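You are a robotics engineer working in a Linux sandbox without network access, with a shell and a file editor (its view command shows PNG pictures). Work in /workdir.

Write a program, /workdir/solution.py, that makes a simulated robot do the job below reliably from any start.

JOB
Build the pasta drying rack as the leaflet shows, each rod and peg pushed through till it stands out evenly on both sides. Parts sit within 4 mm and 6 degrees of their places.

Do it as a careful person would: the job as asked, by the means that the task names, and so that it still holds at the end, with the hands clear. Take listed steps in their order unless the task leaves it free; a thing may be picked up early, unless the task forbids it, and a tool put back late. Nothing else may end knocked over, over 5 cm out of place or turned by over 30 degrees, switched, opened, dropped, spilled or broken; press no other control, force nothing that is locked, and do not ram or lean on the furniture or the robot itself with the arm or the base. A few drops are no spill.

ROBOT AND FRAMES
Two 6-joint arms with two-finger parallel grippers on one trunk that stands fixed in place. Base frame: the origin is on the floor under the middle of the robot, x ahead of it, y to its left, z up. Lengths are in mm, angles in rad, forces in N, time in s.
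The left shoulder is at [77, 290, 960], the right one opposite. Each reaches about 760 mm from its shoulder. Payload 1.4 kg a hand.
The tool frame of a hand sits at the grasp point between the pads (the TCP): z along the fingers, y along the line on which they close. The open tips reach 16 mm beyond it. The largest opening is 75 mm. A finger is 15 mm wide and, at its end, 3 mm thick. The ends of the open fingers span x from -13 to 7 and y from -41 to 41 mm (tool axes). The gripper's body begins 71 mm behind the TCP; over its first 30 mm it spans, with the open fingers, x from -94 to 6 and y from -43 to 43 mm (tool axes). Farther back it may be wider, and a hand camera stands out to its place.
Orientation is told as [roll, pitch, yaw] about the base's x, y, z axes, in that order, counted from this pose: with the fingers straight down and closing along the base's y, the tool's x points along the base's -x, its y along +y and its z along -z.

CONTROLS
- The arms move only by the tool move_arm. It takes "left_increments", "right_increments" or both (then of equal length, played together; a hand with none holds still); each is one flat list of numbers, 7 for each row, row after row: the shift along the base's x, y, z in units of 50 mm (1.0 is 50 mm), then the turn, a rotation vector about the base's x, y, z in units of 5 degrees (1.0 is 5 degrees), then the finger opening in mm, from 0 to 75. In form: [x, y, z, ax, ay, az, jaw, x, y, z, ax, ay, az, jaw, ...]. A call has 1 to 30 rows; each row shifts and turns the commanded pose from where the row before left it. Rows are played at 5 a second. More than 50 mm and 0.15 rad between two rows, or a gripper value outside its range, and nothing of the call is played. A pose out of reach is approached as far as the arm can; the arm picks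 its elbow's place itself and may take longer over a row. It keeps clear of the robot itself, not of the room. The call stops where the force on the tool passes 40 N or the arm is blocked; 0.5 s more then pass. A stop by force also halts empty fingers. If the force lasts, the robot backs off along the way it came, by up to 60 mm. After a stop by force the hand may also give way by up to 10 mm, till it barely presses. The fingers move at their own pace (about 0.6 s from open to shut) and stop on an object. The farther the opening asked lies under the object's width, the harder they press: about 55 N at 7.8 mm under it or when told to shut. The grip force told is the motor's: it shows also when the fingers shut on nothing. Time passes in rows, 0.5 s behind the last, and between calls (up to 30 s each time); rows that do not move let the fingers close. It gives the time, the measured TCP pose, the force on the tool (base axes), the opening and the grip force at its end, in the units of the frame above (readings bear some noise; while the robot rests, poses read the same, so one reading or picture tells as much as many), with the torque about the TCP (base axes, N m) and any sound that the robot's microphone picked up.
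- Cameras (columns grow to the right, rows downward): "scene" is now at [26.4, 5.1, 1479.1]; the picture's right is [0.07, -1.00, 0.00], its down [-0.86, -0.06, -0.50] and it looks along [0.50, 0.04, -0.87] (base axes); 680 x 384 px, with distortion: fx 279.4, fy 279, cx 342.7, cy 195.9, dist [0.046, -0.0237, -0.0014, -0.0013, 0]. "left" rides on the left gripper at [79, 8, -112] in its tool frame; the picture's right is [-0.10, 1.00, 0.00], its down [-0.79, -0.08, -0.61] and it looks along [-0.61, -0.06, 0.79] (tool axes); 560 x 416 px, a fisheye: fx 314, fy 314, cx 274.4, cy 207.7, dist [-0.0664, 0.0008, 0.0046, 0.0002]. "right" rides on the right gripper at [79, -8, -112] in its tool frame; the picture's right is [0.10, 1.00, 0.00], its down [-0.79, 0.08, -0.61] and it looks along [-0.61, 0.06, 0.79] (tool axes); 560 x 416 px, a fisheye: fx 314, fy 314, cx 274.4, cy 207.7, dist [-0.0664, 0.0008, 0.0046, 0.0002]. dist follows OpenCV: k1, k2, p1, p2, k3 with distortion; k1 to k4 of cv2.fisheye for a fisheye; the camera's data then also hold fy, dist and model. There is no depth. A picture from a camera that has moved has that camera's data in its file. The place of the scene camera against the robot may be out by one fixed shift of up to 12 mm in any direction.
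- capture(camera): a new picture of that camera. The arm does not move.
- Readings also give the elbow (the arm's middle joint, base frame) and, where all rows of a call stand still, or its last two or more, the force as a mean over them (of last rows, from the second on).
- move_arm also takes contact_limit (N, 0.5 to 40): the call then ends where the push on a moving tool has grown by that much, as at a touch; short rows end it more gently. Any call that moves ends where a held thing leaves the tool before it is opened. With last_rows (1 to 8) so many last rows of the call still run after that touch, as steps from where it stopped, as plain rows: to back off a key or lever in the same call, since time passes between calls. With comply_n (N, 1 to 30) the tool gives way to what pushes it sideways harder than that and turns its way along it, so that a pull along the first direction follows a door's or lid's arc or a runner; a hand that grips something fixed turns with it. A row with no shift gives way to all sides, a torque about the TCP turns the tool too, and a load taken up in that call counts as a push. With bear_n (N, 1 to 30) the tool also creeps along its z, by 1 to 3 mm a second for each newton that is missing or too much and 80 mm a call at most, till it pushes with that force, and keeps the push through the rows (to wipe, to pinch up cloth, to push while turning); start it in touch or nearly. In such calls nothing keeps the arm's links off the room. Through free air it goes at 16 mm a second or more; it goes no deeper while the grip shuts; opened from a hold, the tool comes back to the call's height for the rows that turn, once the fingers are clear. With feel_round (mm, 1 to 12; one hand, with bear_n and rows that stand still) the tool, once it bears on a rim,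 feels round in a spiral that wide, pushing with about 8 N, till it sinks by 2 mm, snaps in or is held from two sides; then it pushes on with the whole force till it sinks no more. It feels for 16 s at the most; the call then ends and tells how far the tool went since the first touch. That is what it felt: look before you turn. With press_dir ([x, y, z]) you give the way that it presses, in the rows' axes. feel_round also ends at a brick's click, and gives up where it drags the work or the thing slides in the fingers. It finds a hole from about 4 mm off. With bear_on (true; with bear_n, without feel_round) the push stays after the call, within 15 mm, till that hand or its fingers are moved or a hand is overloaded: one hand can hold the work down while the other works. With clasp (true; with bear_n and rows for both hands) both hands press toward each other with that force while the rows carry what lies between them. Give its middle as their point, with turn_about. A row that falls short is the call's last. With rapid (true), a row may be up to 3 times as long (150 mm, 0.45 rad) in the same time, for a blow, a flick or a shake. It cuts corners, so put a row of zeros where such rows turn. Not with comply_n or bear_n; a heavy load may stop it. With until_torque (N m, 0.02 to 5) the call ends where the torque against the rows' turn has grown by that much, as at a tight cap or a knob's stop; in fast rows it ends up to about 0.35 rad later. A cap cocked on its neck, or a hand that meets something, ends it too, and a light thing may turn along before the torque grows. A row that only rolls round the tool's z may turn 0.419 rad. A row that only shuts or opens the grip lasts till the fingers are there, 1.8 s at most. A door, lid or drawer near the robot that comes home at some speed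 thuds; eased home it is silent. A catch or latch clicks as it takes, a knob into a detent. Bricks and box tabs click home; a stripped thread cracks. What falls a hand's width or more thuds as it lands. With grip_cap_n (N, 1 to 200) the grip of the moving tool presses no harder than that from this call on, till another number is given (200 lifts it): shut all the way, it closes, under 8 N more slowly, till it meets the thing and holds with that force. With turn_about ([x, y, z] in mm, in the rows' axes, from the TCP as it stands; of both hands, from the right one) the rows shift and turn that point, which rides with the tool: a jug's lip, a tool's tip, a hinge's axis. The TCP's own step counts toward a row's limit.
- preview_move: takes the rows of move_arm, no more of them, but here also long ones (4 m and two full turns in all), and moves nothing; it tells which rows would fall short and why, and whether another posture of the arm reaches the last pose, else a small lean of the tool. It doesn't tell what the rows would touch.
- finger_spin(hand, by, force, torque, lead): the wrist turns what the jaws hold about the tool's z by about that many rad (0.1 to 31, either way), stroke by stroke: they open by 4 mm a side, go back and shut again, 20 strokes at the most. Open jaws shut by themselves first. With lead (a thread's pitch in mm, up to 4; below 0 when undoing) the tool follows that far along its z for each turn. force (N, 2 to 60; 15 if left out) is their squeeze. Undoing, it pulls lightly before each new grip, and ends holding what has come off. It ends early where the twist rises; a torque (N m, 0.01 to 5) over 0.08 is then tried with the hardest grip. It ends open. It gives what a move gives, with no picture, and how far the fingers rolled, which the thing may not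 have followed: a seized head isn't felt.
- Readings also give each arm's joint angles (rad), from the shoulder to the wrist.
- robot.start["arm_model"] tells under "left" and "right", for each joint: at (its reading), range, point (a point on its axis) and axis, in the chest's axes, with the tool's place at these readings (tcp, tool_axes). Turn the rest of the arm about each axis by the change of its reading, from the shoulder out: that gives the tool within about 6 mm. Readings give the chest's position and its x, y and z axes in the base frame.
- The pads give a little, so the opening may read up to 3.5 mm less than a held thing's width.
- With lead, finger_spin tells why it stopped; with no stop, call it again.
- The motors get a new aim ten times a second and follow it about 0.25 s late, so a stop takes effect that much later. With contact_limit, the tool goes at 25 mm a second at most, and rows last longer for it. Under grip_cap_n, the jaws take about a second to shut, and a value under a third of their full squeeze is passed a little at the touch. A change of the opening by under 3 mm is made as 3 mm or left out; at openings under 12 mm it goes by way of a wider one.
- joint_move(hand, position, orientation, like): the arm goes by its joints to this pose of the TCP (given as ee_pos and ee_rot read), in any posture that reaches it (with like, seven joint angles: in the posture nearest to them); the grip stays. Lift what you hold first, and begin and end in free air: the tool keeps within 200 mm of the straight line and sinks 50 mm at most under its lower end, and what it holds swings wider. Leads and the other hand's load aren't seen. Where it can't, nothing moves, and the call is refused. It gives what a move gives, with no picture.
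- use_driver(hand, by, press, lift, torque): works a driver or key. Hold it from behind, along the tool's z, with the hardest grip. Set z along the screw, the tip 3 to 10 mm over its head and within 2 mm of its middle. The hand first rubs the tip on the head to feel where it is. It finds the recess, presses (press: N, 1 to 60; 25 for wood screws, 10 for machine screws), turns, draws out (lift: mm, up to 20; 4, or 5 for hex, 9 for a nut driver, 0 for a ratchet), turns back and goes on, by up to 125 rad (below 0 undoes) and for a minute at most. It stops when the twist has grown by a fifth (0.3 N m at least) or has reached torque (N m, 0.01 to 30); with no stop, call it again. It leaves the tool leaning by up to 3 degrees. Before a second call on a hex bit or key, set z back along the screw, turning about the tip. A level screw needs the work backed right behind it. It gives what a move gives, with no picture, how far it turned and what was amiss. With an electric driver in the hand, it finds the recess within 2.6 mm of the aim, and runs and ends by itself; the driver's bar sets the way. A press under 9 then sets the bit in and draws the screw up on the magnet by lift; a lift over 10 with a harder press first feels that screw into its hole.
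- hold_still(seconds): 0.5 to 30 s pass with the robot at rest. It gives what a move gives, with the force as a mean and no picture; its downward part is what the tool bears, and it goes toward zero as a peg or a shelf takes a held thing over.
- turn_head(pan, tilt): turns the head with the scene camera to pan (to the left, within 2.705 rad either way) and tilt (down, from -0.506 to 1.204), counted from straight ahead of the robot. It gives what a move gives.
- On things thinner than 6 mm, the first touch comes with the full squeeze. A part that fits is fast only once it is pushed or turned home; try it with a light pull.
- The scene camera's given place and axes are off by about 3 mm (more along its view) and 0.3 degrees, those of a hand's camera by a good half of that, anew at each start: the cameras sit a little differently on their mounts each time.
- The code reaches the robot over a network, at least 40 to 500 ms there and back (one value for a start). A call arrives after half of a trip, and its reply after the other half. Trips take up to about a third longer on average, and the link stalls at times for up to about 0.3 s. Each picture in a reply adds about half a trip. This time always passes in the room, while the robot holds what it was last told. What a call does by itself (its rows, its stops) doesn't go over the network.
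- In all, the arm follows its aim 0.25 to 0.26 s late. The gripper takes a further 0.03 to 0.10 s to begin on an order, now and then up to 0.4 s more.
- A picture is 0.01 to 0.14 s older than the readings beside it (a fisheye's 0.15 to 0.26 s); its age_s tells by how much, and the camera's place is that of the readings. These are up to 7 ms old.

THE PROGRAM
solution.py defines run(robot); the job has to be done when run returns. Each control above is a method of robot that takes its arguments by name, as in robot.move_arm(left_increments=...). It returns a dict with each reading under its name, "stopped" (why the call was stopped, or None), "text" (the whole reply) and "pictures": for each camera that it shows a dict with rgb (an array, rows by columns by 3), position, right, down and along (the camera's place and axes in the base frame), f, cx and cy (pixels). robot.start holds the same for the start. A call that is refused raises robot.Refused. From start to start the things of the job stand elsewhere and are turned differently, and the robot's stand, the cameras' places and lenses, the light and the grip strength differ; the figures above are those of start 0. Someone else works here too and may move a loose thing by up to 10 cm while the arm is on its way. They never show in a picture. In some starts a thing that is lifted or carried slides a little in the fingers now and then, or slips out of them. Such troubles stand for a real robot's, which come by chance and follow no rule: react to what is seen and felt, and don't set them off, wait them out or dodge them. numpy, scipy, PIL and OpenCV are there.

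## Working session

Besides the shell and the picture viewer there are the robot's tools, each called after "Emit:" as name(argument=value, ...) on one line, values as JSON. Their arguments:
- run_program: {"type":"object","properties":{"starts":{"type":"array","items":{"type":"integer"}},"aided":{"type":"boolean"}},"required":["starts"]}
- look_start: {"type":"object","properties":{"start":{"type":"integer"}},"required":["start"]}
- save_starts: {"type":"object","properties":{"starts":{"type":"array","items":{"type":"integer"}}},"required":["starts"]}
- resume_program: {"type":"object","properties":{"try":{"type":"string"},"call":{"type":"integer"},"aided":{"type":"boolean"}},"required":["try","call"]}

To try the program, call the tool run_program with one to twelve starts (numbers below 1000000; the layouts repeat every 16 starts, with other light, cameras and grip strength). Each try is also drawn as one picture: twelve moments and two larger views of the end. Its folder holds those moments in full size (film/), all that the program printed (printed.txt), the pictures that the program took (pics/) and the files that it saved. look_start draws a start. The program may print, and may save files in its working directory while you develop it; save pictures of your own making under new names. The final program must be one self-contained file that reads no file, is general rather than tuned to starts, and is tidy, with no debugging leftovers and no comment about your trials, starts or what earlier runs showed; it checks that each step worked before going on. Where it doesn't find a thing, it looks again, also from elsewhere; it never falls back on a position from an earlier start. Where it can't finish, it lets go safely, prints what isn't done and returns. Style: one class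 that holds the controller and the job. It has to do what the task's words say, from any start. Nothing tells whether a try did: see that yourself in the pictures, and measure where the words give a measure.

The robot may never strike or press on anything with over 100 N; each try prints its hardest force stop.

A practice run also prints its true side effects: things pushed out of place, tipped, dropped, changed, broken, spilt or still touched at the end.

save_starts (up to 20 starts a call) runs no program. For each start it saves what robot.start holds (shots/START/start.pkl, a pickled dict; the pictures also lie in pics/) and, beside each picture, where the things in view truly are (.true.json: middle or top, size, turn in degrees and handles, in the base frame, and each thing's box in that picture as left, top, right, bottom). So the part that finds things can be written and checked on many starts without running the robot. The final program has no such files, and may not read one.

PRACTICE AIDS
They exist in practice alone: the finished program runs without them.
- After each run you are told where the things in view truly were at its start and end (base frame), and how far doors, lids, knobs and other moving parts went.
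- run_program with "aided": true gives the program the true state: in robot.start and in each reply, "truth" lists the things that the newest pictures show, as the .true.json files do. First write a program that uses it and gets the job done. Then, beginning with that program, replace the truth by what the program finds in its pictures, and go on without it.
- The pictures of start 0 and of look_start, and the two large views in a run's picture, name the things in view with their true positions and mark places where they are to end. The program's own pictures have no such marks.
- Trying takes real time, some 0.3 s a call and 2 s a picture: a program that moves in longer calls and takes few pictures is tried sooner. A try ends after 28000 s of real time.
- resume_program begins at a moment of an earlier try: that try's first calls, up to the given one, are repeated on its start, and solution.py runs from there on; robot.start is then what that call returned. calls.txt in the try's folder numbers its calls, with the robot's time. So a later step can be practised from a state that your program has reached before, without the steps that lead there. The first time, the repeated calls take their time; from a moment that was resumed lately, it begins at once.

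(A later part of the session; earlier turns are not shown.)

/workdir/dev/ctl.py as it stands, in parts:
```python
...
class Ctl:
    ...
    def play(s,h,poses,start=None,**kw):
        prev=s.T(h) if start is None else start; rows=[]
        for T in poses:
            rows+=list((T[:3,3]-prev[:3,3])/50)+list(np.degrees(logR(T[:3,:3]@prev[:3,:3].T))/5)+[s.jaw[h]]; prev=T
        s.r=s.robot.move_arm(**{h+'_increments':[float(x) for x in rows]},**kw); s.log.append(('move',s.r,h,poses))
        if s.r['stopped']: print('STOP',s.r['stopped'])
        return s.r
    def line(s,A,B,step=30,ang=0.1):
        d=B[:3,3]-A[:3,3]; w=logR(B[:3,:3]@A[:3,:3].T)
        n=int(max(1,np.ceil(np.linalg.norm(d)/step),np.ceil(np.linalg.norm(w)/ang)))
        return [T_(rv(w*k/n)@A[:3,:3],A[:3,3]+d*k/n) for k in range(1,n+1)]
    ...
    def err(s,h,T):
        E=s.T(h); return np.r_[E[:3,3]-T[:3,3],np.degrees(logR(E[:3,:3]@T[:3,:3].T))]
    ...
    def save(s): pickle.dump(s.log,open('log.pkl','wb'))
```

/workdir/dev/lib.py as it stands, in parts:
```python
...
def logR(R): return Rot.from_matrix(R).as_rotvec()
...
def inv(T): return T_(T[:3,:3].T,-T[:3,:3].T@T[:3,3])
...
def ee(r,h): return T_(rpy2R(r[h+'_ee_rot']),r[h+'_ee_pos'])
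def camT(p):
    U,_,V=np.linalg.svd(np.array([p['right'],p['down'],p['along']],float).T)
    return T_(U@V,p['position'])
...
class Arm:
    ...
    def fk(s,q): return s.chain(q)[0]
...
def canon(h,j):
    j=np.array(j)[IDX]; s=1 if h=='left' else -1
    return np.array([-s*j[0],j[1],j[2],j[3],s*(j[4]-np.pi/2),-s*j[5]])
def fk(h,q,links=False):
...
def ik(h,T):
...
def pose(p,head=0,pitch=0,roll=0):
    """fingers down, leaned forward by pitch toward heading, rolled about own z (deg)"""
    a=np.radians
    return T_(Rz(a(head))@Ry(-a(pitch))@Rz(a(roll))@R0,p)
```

```bash
cd /workdir; python3 -c "
import sys; sys.path.insert(0,'dev')
from lib import *
np.set_printoptions(suppress=True, precision=1, linewidth=180)
log=pickle.load(open('runs/005_start1/log.pkl','rb'))
h='right'
T0=pose([560,-100,950],10,45,-30); q0=ik(h,T0)[0]; print(np.degrees(q0),ik(h,T0)[1])
for e in log[2:50]:
    r=e[1]; C=e[3][-1]; q=canon(h,r[h+'_joint angles']); E=ee(r,h)
    print(((ik(h,C)[0]-q0)*1000)[1].round(),((q-q0)*1000).round(),E[:3,3]-C[:3,3],np.array(r[h+'_elbow']),np.array(r[h+'_force']), E[:3,3]-fk(h,q)[:3,3])
"
```

```text
[21.4 28.3 85.7 21.5 -8.  38.1] 98.37543156771267
0.0 [ -4. -17.  24.   3.   9.  -9.] [-5.8 -3.3 -1.6] [ 192.  -248.9 1193.9] [-2.7 -1.8 -0.6] [ 0.  -0.2 -0.1]
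3.0 [ -4. -17.  24.   3.   9.  -7.] [-5.7 -3.8 -0.8] [ 192.  -248.9 1193.9] [-2.8 -1.2 -0.3] [-0.1  0.3 -0.1]
6.0 [ -2. -10.  12.   3.  11.  -0.] [-2.7 -3.   1.1] [ 194.  -248.  1193.3] [-2.9 -1.6 -0.6] [ 0.4 -0.6 -0.2]
9.0 [ -2. -10.  12.   3.   9.  -0.] [-2.5 -3.7  1.9] [ 194.  -248.  1193.3] [-1.2 -1.6  0. ] [ 0.3  0.  -0.1]
12.0 [ 0. -3.  7.  4. 11.  2.] [-1.9 -3.4  1.1] [ 195.  -246.7 1192.9] [-2.2 -1.1 -0.9] [ 0.2 -0.4  0.1]
15.0 [ 1. -1.  5.  4. 11.  3.] [-1.8 -3.5  1.8] [ 195.  -246.7 1192.9] [-2.6 -0.6 -1.1] [-0.2 -0.3  0.2]
18.0 [ 3.  1.  1.  4. 11.  3.] [-1.2 -3.2  2.7] [ 195.1 -246.  1192. ] [-3.  -1.8 -0.6] [-0.3 -0.3 -0.2]
21.0 [  3.   9. -11.  13.  13.   5.] [ 0.5 -3.3  2.8] [ 197.2 -245.9 1191.1] [-3.5 -1.7 -1.8] [ 0.3 -0.2 -0.1]
24.0 [  5.   9. -11.  13.  11.   7.] [ 0.3 -3.1  3.8] [ 197.1 -244.9 1191. ] [-1.5 -1.4 -0.4] [0.  0.2 0. ]
27.0 [  5.  13. -14.  17.  13.   9.] [ 0.3 -4.1  3. ] [ 197.9 -244.9 1191.1] [-2.2 -1.  -1.3] [ 0.  -0.1 -0.1]
30.0 [  8.  15. -16.  17.  11.  12.] [ 0.6 -3.3  3.9] [ 198.  -244.9 1189.8] [-2.8 -0.3  0.5] [0.1 0.1 0.2]
33.0 [  8.  18. -19.  22.  15.  16.] [ 0.6 -3.9  3.7] [ 198.8 -244.1 1190. ] [-5.4 -2.1 -1.7] [ 0.3 -0.2  0.2]
36.0 [ 10.  20. -21.  22.  15.  16.] [ 0.8 -3.7  4.5] [ 198.8 -244.1 1190. ] [-2.5 -2.1 -0.7] [ 0.2 -0.1  0.6]
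39.0 [ 12.  20. -21.  22.  15.  16.] [ 1.  -3.9  5. ] [ 198.8 -244.1 1190. ] [ 1.3 -0.1  0. ] [ 0.5 -0.3  0.3]
40.0 [ 12.  22. -21.  22.  18.  19.] [ 0.7 -3.   4.2] [ 200.1 -242.9 1189.1] [-0.8 -1.1  1.1] [0.3 0.3 0.1]
37.0 [ 12.  23. -23.  22.  18.  19.] [ 0.6 -2.4  3.4] [ 200.1 -242.9 1189.1] [-2.4 -1.5 -0.3] [ 0.1 -0.3 -0.1]
34.0 [ 12.  22. -23.  24.  15.  21.] [ 0.2 -1.2  3.3] [ 199. -243. 1190.] [ 2.1 -0.1  0.6] [0.1 0.4 0.3]
31.0 [ 10.  22. -23.  24.  16.  21.] [ 0.1 -1.4  2.3] [ 199.9 -244.  1188.8] [-1.3 -0.3 -0.3] [-0.1  0.2  0.1]
28.0 [  8.  22. -23.  24.  18.  19.] [ 0.1 -0.9  1.6] [ 199.9 -244.  1188.8] [-2.2 -1.6 -0.1] [-0.   0.5  0.1]
25.0 [  8.  22. -23.  22.  16.  19.] [ 0.5 -0.5  1.1] [ 200.1 -244.  1190. ] [1.5 0.2 0.3] [0.1 0.  0.2]
22.0 [ 12.  22. -23.  22.  15.  19.] [-0.4  1.7  0.3] [ 200.  -242.9 1189. ] [-1.6 -1.1  0.2] [ 0.2 -0.6  0.2]
19.0 [  6.  22. -23.  22.  16.  19.] [ 0.   0.7 -0.8] [ 200. -244. 1189.] [0.5 0.5 0.4] [-0.2  0.3 -0.1]
16.0 [  6.  22. -21.  20.  13.  17.] [-0.1  1.2 -1.5] [ 200.1 -244.  1190.1] [2.7 1.  0. ] [-0.1  0.4  0.5]
13.0 [  6.  22. -21.  20.  13.  16.] [-0.2  2.3 -2.4] [ 200.1 -244.  1190.1] [1.5 0.6 0. ] [-0.   0.5  0.3]
10.0 [  5.  22. -21.  20.  13.  14.] [-0.3  2.6 -2.8] [ 200.1 -244.  1190.1] [1.  0.6 0. ] [-0.   0.4  0.8]
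7.0 [ 5. 20. -5.  4. 13. 12.] [-0.8  2.4 -7.5] [ 200.  -245.  1189.9] [ 2.9  0.3 -0.1] [ 0.4 -0.4 -0.2]
4.0 [ 3. 20. -5.  4. 13. 10.] [-1.   2.8 -8.2] [ 200.  -245.  1189.9] [ 1.9  1.  -0.6] [ 0.1  0.  -0.1]
1.0 [ 1. 22. -5.  4. 11.  7.] [-0.7  2.7 -9.2] [ 200.  -245.  1189.9] [0.7 0.9 0.6] [0.1 0.4 0.7]
-2.0 [ 1. 16.  1. -2.  4.  7.] [-1.3  2.4 -9.5] [ 199.1 -245.  1190.1] [ 3.3  1.9 -0.1] [-0.5  0.2 -0.4]
-5.0 [ 0. 15.  3. -1.  6.  7.] [-1.4  2.8 -9.9] [ 198. -246. 1191.] [2.8 2.2 0.1] [0.2 0.1 0.4]
-8.0 [-2.  6.  8. -4.  6. -0.] [-2.1  2.4 -8.5] [ 196.9 -247.  1191. ] [ 5.2  2.9 -0.1] [-0.2  0.2 -0.4]
-11.0 [-2.  6.  8. -6. -1. -0.] [-1.7  2.7 -8.7] [ 196.8 -247.1 1191.9] [ 2.9  1.2 -1.4] [-0.3  0.5 -0.1]
-14.0 [-4.  4.  8. -6.  1. -2.] [-1.2  2.3 -8.4] [ 196.1 -247.  1192. ] [ 3.4  0.8 -0.3] [ 0.1 -0.2 -0.1]
-17.0 [-4. -1. 12. -9. -5. -2.] [-1.5  2.  -8.1] [ 195.  -248.1 1191.9] [2.8 1.5 0. ] [-0.1 -0.4 -0.4]
-20.0 [-6. -3. 12. -8. -3. -4.] [-1.6  2.3 -7.8] [ 195.  -248.1 1193. ] [3.9 2.1 0.1] [-0.1 -0.3 -0.2]
-23.0 [ -7.  -8.  21. -15.  -3. -11.] [-2.   2.3 -8.4] [ 193.9 -248.9 1193. ] [3.8 1.8 1.4] [ 0.3 -0.2  0.1]
-26.0 [ -7.  -8.  21. -15.  -8. -11.] [-1.9  2.7 -9.2] [ 194.2 -248.  1193. ] [ 3.1  1.1 -0.2] [ 0.3 -0.1 -0. ]
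-29.0 [ -9.  -8.  21. -13.  -8. -11.] [-2.1  2.7 -9.8] [ 194.3 -249.  1193. ] [2.5 1.9 1. ] [0.3 0.1 0.5]
-32.0 [ -9. -19.  33. -29. -10. -11.] [-2.   3.1 -7.6] [ 191.8 -249.9 1195. ] [2.  1.5 0.4] [ 0.1 -0.3  0.2]
-35.0 [-14. -20.  33. -29.  -8. -12.] [-1.6  2.5 -8.5] [ 191.8 -249.9 1195. ] [0.7 0.3 0.3] [-0.1  0.2 -0.4]
-38.0 [-14. -20.  35. -30. -13. -14.] [-1.4  2.2 -8.6] [ 192.  -250.9 1195. ] [5.4 2.3 0.1] [ 0.3 -0.1  1. ]
-40.0 [-16. -24.  38. -34. -13. -19.] [-1.5  1.7 -8.7] [ 191.1 -251.  1195. ] [2.4 1.6 0.9] [-0.1 -0.  -0. ]
-37.0 [-14. -26.  40. -36. -13. -19.] [-1.6  1.  -7.6] [ 191.1 -251.  1195. ] [1.6 1.4 1.7] [ 0.1 -0.7 -0.3]
-34.0 [-14. -26.  42. -37. -15. -17.] [-1.5  0.2 -7.3] [ 191.1 -251.  1195. ] [-0.1  0.1 -0.4] [ 0.2 -0.2 -0.2]
-31.0 [-13. -26.  42. -36. -13. -19.] [-1.7 -0.1 -6.3] [ 190.2 -251.  1195. ] [-1.4 -0.1 -0.6] [ 0.3 -0.1  0.2]
-28.0 [-11. -26.  42. -36. -15. -17.] [-1.9 -0.2 -5.6] [ 190.2 -251.  1195. ] [-1.6 -0.1 -2. ] [ 0.1 -0.   0.2]
-25.0 [-14. -26.  40. -36. -10. -17.] [-1.  -2.2 -5. ] [ 191.  -251.  1195.1] [-2.5 -0.2 -1.9] [ 0.1 -0.5 -0.8]
-22.0 [-11. -26.  40. -36. -12. -17.] [-1.3 -1.6 -4. ] [ 190.  -250.1 1194.9] [-1.3  0.1 -0.8] [ 0.1 -0.1 -0.6]
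```

```bash
cd /workdir; cat > solution.py <<'EOF'
import sys; sys.path.insert(0,'/workdir/dev')
from ctl import *
def run(robot):
    c=Ctl(robot); h='right'
    cmd=[c.T(h)]
    def go(Ts,**k):
        c.play(h,Ts,start=cmd[0],**k); cmd[0]=Ts[-1]
    T=pose([560,-100,950],10,45,-30); go(c.line(cmd[0],T))
    q0=ik(h,T)[0]
    def m(): return ik(h,c.T(h))[0]
    rng=np.random.default_rng(0)
    for name,back,n in [('a',[15,-50,-0,0,0,0],2),('b',[15,-50,40,-40,25,25],1),('c',[15,-50,40,-40,25,25],3),('d',[15,-50,40,-40,25,25],8),('e',[15,-45,-40,-40,25,25],3)]:
        back=np.array(back)*1e-3; E=[]
        for k in range(7):
            q=q0+rng.normal(0,.002,6)
            go([fk(h,q+back)]*3+[fk(h,q+back*(1-(i+1)/n)) for i in range(n)])
            e=c.err(h,fk(h,q)); d=(m()-q)*1000
            if k>4: go([cmd[0]]*6); print('   later',c.err(h,fk(h,q))-e)
            E.append(np.r_[e,d])
        E=np.array(E)[1:]; print(name,'mean',E.mean(0),'\n  std',E.std(0))
    # smooth ramp with a pulse-like end
    for j in range(6):
        out=[]
        for a in (0,8,12,16,20,24,28,32):
            back=np.zeros(6); back[j]=-.05; go([fk(h,q0+back)]*3+[fk(h,q0+back*f) for f in (.66,.33,0)]); q1=m()
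            p=q1.copy(); p=q0.copy(); p[j]=q1[j]+a*1e-3; r=q0.copy(); r[j]=q1[j]
            go([fk(h,r)]*2+[fk(h,p)]+[fk(h,r)]); out.append([(q1-q0)[j],(m()-q1)[j]])
        print(j,np.array(out).T*1000)
    c.save()
EOF
```

```text
(no output)
```

Emit:
run_program(starts=[1])

```text
start 1: the program crashed; ended at 72 s after 38 calls; force stops 0; side effects: none; picture: runs/006_start1/film.png
truly, at the start (base frame, mm): rack base middle [517.0, -121.0, 751.0], turned -104.0 degrees; top beam middle [450.0, 41.0, 754.0], turned 92.0 degrees; upright middle [502.0, 140.0, 751.0], turned 10.0 degrees; locking peg middle [619.0, -314.0, 761.0], turned -89.0 degrees; upright middle [507.0, 271.0, 751.0], turned -16.0 degrees; locking peg middle [659.0, -313.0, 761.0], turned -89.0 degrees; drying rod middle [334.0, -431.0, 762.0], turned -80.0 degrees; drying rod middle [372.0, -424.0, 762.0], turned -80.0 degrees; drying rod middle [409.0, -417.0, 762.0], turned -80.0 degrees; drying rod middle [447.0, -411.0, 762.0], turned -80.0 degrees; drying rod middle [484.0, -404.0, 762.0], turned -80.0 degrees; rod rest middle [409.0, -417.0, 751.0], turned -80.0 degrees
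truly, at the end (base frame, mm): rack base middle [517.0, -121.0, 751.0], turned -104.0 degrees; top beam middle [450.0, 41.0, 754.0], turned 92.0 degrees; upright middle [502.0, 140.0, 751.0], turned 10.0 degrees; locking peg middle [619.0, -314.0, 761.0], turned -89.0 degrees; upright middle [507.0, 271.0, 751.0], turned -16.0 degrees; locking peg middle [659.0, -313.0, 761.0], turned -89.0 degrees; drying rod middle [334.0, -431.0, 762.0], turned -80.0 degrees; drying rod middle [372.0, -424.0, 762.0], turned -80.0 degrees; drying rod middle [409.0, -417.0, 762.0], turned -80.0 degrees; drying rod middle [447.0, -411.0, 762.0], turned -80.0 degrees; drying rod middle [484.0, -404.0, 762.0], turned -80.0 degrees; leaflet middle [807.0, -38.0, 873.0], turned -88.0 degrees; peg rest middle [639.0, -314.0, 750.0], turned -89.0 degrees; rod rest middle [409.0, -417.0, 751.0], turned -80.0 degrees
   later [ 0.1 -0.2  0.1  0.   0.   0. ]
   later [ 0.   -0.2  -0.1  -0.08  0.04 -0.07]
a mean [ -2.73   1.54   6.09   0.4   -0.6    0.32   3.4  -20.06  12.73  -4.89   3.53   0.33] 
  std [1.31 0.43 1.57 0.05 0.26 0.04 0.96 2.48 4.68 2.67 0.97 0.76]
   later [ 0.1 -0.2  0.2  0.   0.   0. ]
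   later [ 0.1   0.    0.2  -0.   -0.   -0.11]
b mean [ -2.21   2.17   4.54   0.8   -0.62   0.2    2.72 -17.93  17.45 -13.81   6.92   5.89] 
  std [0.56 0.97 0.98 0.15 0.16 0.12 1.39 1.51 3.   2.8  1.47 2.4 ]
   later [ 0.1  -0.2   0.2  -0.   -0.   -0.11]
   later [ 0.1 -0.1  0.1  0.   0.   0. ]
c mean [ -2.32   2.65   3.87   1.04  -0.66   0.24   2.48 -18.54  22.4  -20.11  10.2    7.82] 
  std [0.15 0.36 0.46 0.1  0.11 0.07 1.25 0.97 2.59 3.07 2.16 1.15]
   later [0.1 0.  0.1 0.  0.  0. ]
   later [ 0.2  -0.2   0.3  -0.06 -0.1  -0.11]
d mean [ -3.     1.97   1.54   0.87  -0.5    0.23   2.21 -18.    28.9  -23.78   9.07   6.44] 
  std [0.48 0.37 0.81 0.16 0.12 0.13 1.01 0.88 3.05 3.95 2.03 3.4 ]
Traceback (most recent call last):
  File "solution.py", line 16, in run
    go([fk(h,q+back)]*3+[fk(h,q+back*(1-(i+1)/n)) for i in range(n)])
    ~~^^^^^^^^^^^^^^^^^^^^^^^^^^^^^^^^^^^^^^^^^^^^^^^^^^^^^^^^^^^^^^^
  File "solution.py", line 7, in go
    c.play(h,Ts,start=cmd[0],**k); cmd[0]=Ts[-1]
    ~~~~~~^^^^^^^^^^^^^^^^^^^^^^^
  File "/workdir/dev/ctl.py", line 13, in play
    s.r=s.robot.move_arm(**{h+'_increments':[float(x) for x in rows]},**kw); s.log.append(('move',s.r,h,poses))
        ~~~~~~~~~~~~~~~~^^^^^^^^^^^^^^^^^^^^^^^^^^^^^^^^^^^^^^^^^^^^^^^^^^^
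Refused: row 1 steps farther than a row can; nothing moved
```

```bash
cd /workdir
python3 -c "
import sys; sys.path.insert(0,'dev')
from lib import *
log=pickle.load(open('runs/005_start1/log.pkl','rb'))
caps=[e for e in log if e[0]=='cap']
ims=[e[1]['pictures'][e[2]]['rgb'] for e in caps]
def g(im):
    im=(255*(im/255.)**0.55).astype('u1'); im=cv2.resize(im[130:,60:520],None,fx=1.5,fy=1.5,interpolation=cv2.INTER_CUBIC)
    for x in range(100,520,50): cv2.putText(im,str(x),(int((x-60)*1.5)-12,12),0,.4,(255,0,0)); cv2.line(im,(int((x-60)*1.5),14),(int((x-60)*1.5),22),(255,0,0))
    for y in range(150,416,50): cv2.putText(im,str(y),(0,int((y-130)*1.5)+4),0,.4,(255,0,0)); cv2.line(im,(26,int((y-130)*1.5)),(36,int((y-130)*1.5)),(255,0,0))
    return im
cv2.imwrite('pics/m.png',np.vstack([np.hstack([g(ims[0]),g(ims[1])]),np.hstack([g(ims[3]),g(ims[4])])])[:,:,::-1])
for e in caps: print((inv(ee(e[3],'right'))@camT(e[1]['pictures']['right']))[:3,3])
log=pickle.load(open('runs/004_start0/log.pkl','rb'))
X=np.array([(lambda T:np.r_[T[:3,3],np.degrees(logR(T[:3,:3]))])(inv(ee(e[3],'left'))@camT(e[1]['pictures']['left'])) for e in log if e[0]=='cap' and e[2]=='left']); print(X.mean(0),X.std(0))
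ims=[]
for i in range(8):
    s=pickle.load(open(f'shots/{i}/start.pkl','rb')); ims.append(cv2.resize(s['pictures']['left']['rgb'][290:330,260:300],None,fx=4,fy=4,interpolation=cv2.INTER_CUBIC))
    im=s['pictures']['left']['rgb'].astype('f4').mean(2)[300:400,150:400]
    if i==0: ref=im
    print(i,cv2.phaseCorrelate(ref,im,cv2.createHanningWindow(im.shape[::-1],cv2.CV_32F))[0],(lambda T:np.r_[T[:3,3],np.degrees(logR(T[:3,:3]))])(inv(ee(s,'left'))@camT(s['pictures']['left'])))
"
```

```text
[  79.38   -8.13 -111.96]
[  79.34   -8.1  -111.98]
[  79.45   -8.03 -112.04]
[  79.45   -8.03 -112.04]
[  79.51   -8.07 -111.97]
[  78.83    8.11 -112.69  -28.43  -31.42   91.78] [0.33 0.25 0.2  0.03 0.04 0.05]
0 (5.412942982729874e-09, 0.0) [  78.83    8.07 -112.67  -28.48  -31.39   91.78]
1 (1.5209184370053919, -0.37241050552646016) [  78.94    8.32 -112.82  -28.42  -31.29   91.76]
2 (2.184031703263841, -17.38155366668883) [  78.87    7.85 -112.73  -28.41  -31.43   91.62]
3 (0.12362227831700068, 0.27852764247486306) [  79.41    7.56 -112.75  -28.43  -31.4    91.77]
4 (7.009371646534319, 2.2019799297079317) [  78.83    8.3  -112.69  -28.41  -31.47   91.76]
5 (8.05992475210698, 4.123328055867553) [  78.52    7.35 -112.51  -28.53  -31.27   91.77]
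6 (1.176624425135799, -0.5713595700251588) [  79.9     7.46 -112.18  -28.52  -31.37   91.76]
7 (2.092957508382412, 9.464771491869463) [  78.6     7.34 -112.73  -28.44  -31.34   91.73]
```

View /workdir/pics/m.png

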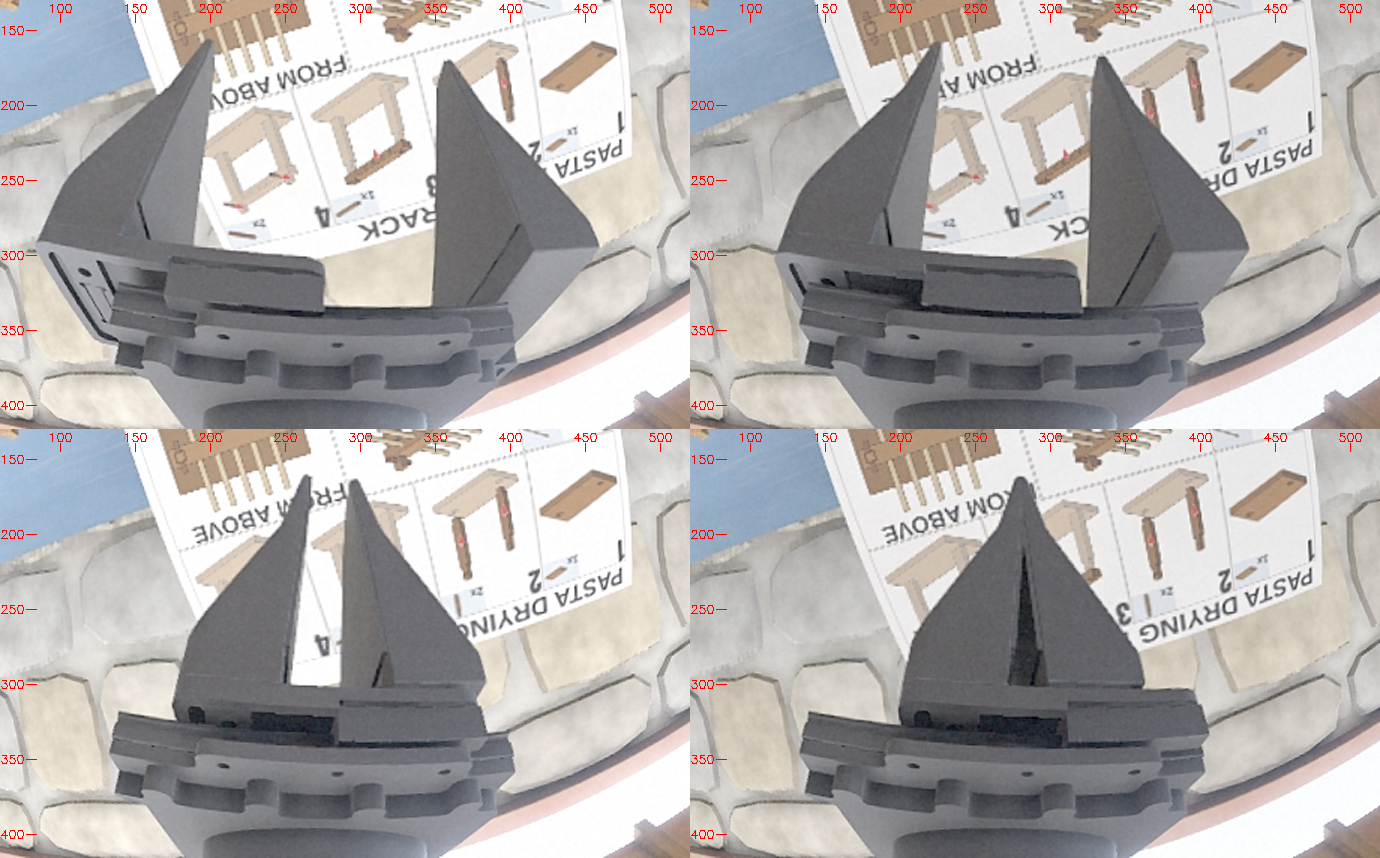

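```bash
cd /workdir; cat >> dev/lib.py <<'EOF'
def rays(p,uv):
    uv=np.atleast_2d(np.asarray(uv,float)); K=np.array([[p['f'],0,p['cx']],[0,p['fy'],p['cy']],[0,0,1]])
    f=cv2.fisheye.undistortPoints if p['model']=='fisheye' else cv2.undistortPoints
    x=f(uv[:,None],K,np.array(p['dist'],float))[:,0]; return np.c_[x,np.ones(len(x))]
EOF
python3 -c "
import sys; sys.path.insert(0,'dev')
from lib import *
log=pickle.load(open('runs/005_start1/log.pkl','rb'))
caps=[e for e in log if e[0]=='cap']; p=caps[0][1]['pictures']['right']; X=inv(ee(caps[0][3],'right'))@camT(p)
def tri(name,side,*obs):
    A=0;b=0
    for tile,x,y in obs:
        j=[75,50,12,0][tile]; uv=[(x-690*(tile%2))/1.5+60,(y-429*(tile//2))/1.5+130]
        d=X[:3,:3]@rays(p,uv)[0]; d/=np.linalg.norm(d); o=X[:3,3]-[0,side*j/2,0]; M=np.eye(3)-np.outer(d,d); A=A+M; b=b+M@o
    print(name,np.linalg.solve(A,b))
tri('Ltip',-1,(0,210,41),(1,936,43),(2,307,477),(3,1018,478))
tri('Rtip',1,(0,446,61),(1,1101,57),(2,354,480),(3,1023,478))
tri('Lsh',-1,(0,62,183),(1,797,194),(2,189,637),(3,914,640))
tri('Lbase',-1,(0,37,242),(1,776,253),(2,176,697),(3,902,700))
tri('Rsh',1,(0,591,222),(1,1242,224),(2,481,661),(3,1140,660))
tri('Rbase',1,(0,598,248),(1,1249,251),(2,484,682),(3,1143,685))
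tri('Rinnerbase',1,(0,536,250),(1,1184,253),(2,397,683))
tri('rack',-1,(0,322,262),(1,1074,262),(3,1198,692))
tri('rackb',-1,(0,325,310),(1,1083,310),(3,1209,735))
tri('Rinner far',1,(0,433,305),(1,1088,305))
tri('Rinner',1,(0,439,90),(1,1094,88),(2,348,510))
def onplane(uv,ax,val):
    d=X[:3,:3]@rays(p,uv)[0]; return X[:3,3]+d*(val-X[ax,3])/d[ax]
for x,y in ((433,305),(436,180),(439,90),(444,63)): print('R inner face',onplane([x/1.5+60,y/1.5+130],1,37.5))
for x,y in ((194,245),(203,150),(214,55)): print('L inner face',onplane([x/1.5+60,y/1.5+130],1,-37.5))
for x,y in ((117,712-429),(511,740-429),(330,308)): print('body',onplane([x/1.5+60,y/1.5+130],2,-71),onplane([x/1.5+60,y/1.5+130],2,-76))
"
```

```text
Ltip [ 7.    0.75 16.55]
Rtip [ 6.35  3.13 18.12]
Lsh [  7.21 -21.19 -51.  ]
Lbase [  6.76 -21.26 -66.28]
Rsh [  8.26  25.92 -53.62]
Rbase [  8.22  25.21 -60.53]
Rinnerbase [  8.45   7.65 -60.37]
rack [  8.88  36.03 -63.21]
rackb [  7.45  36.9  -72.76]
Rinner far [-56.75   6.14 -35.41]
Rinner [-4.79  2.96 17.  ]
R inner face [-40.66  37.5  -44.56]
R inner face [-19.28  37.5  -11.67]
R inner face [ 0.35 37.5   9.27]
R inner face [ 9.2  37.5  11.49]
L inner face [-45.55 -37.5  -23.53]
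L inner face [-26.89 -37.5    2.54]
L inner face [ -4.84 -37.5   27.63]
body [  5.4  -38.74 -71.  ] [ 14.43 -35.01 -76.  ]
body [  1.87  38.25 -71.  ] [ 11.33  32.59 -76.  ]
body [  5.04   0.76 -71.  ] [ 14.11  -0.32 -76.  ]
```

```bash
cd /workdir; python3 -c "
from PIL import Image
im=Image.new('RGB',(1400,560))
im.paste(Image.open('shots/4/pics/000_scene.png').crop((0,60,170,264)).resize((467,560),Image.BICUBIC),(0,0))
im.paste(Image.open('shots/12/pics/000_scene.png').crop((370,0,520,180)).resize((467,560),Image.BICUBIC),(467,0))
im.paste(Image.open('runs/005_start1/film/'+sorted(__import__('os').listdir('runs/005_start1/film'))[-1]).resize((467,350)),(934,0))
im.point(lambda v:int(255*(v/255)**.6)).save('pics/m.png')
"; ls runs/005_start1/film; python3 -c "
from PIL import Image; import glob
print([Image.open(f).size for f in sorted(glob.glob('/workdir/runs/005_start1/film/*png'))][-3:], Image.open('/workdir/runs/005_start1/film.png').size)"
```

```text
00_0s.png
01_16s.png
02_28s.png
03_45s.png
04_57s.png
05_73s.png
06_85s.png
07_101s.png
08_114s.png
09_135s.png
10_152s.png
11_174s.png
[(640, 400), (640, 400), (640, 400)] (1280, 1000)
```

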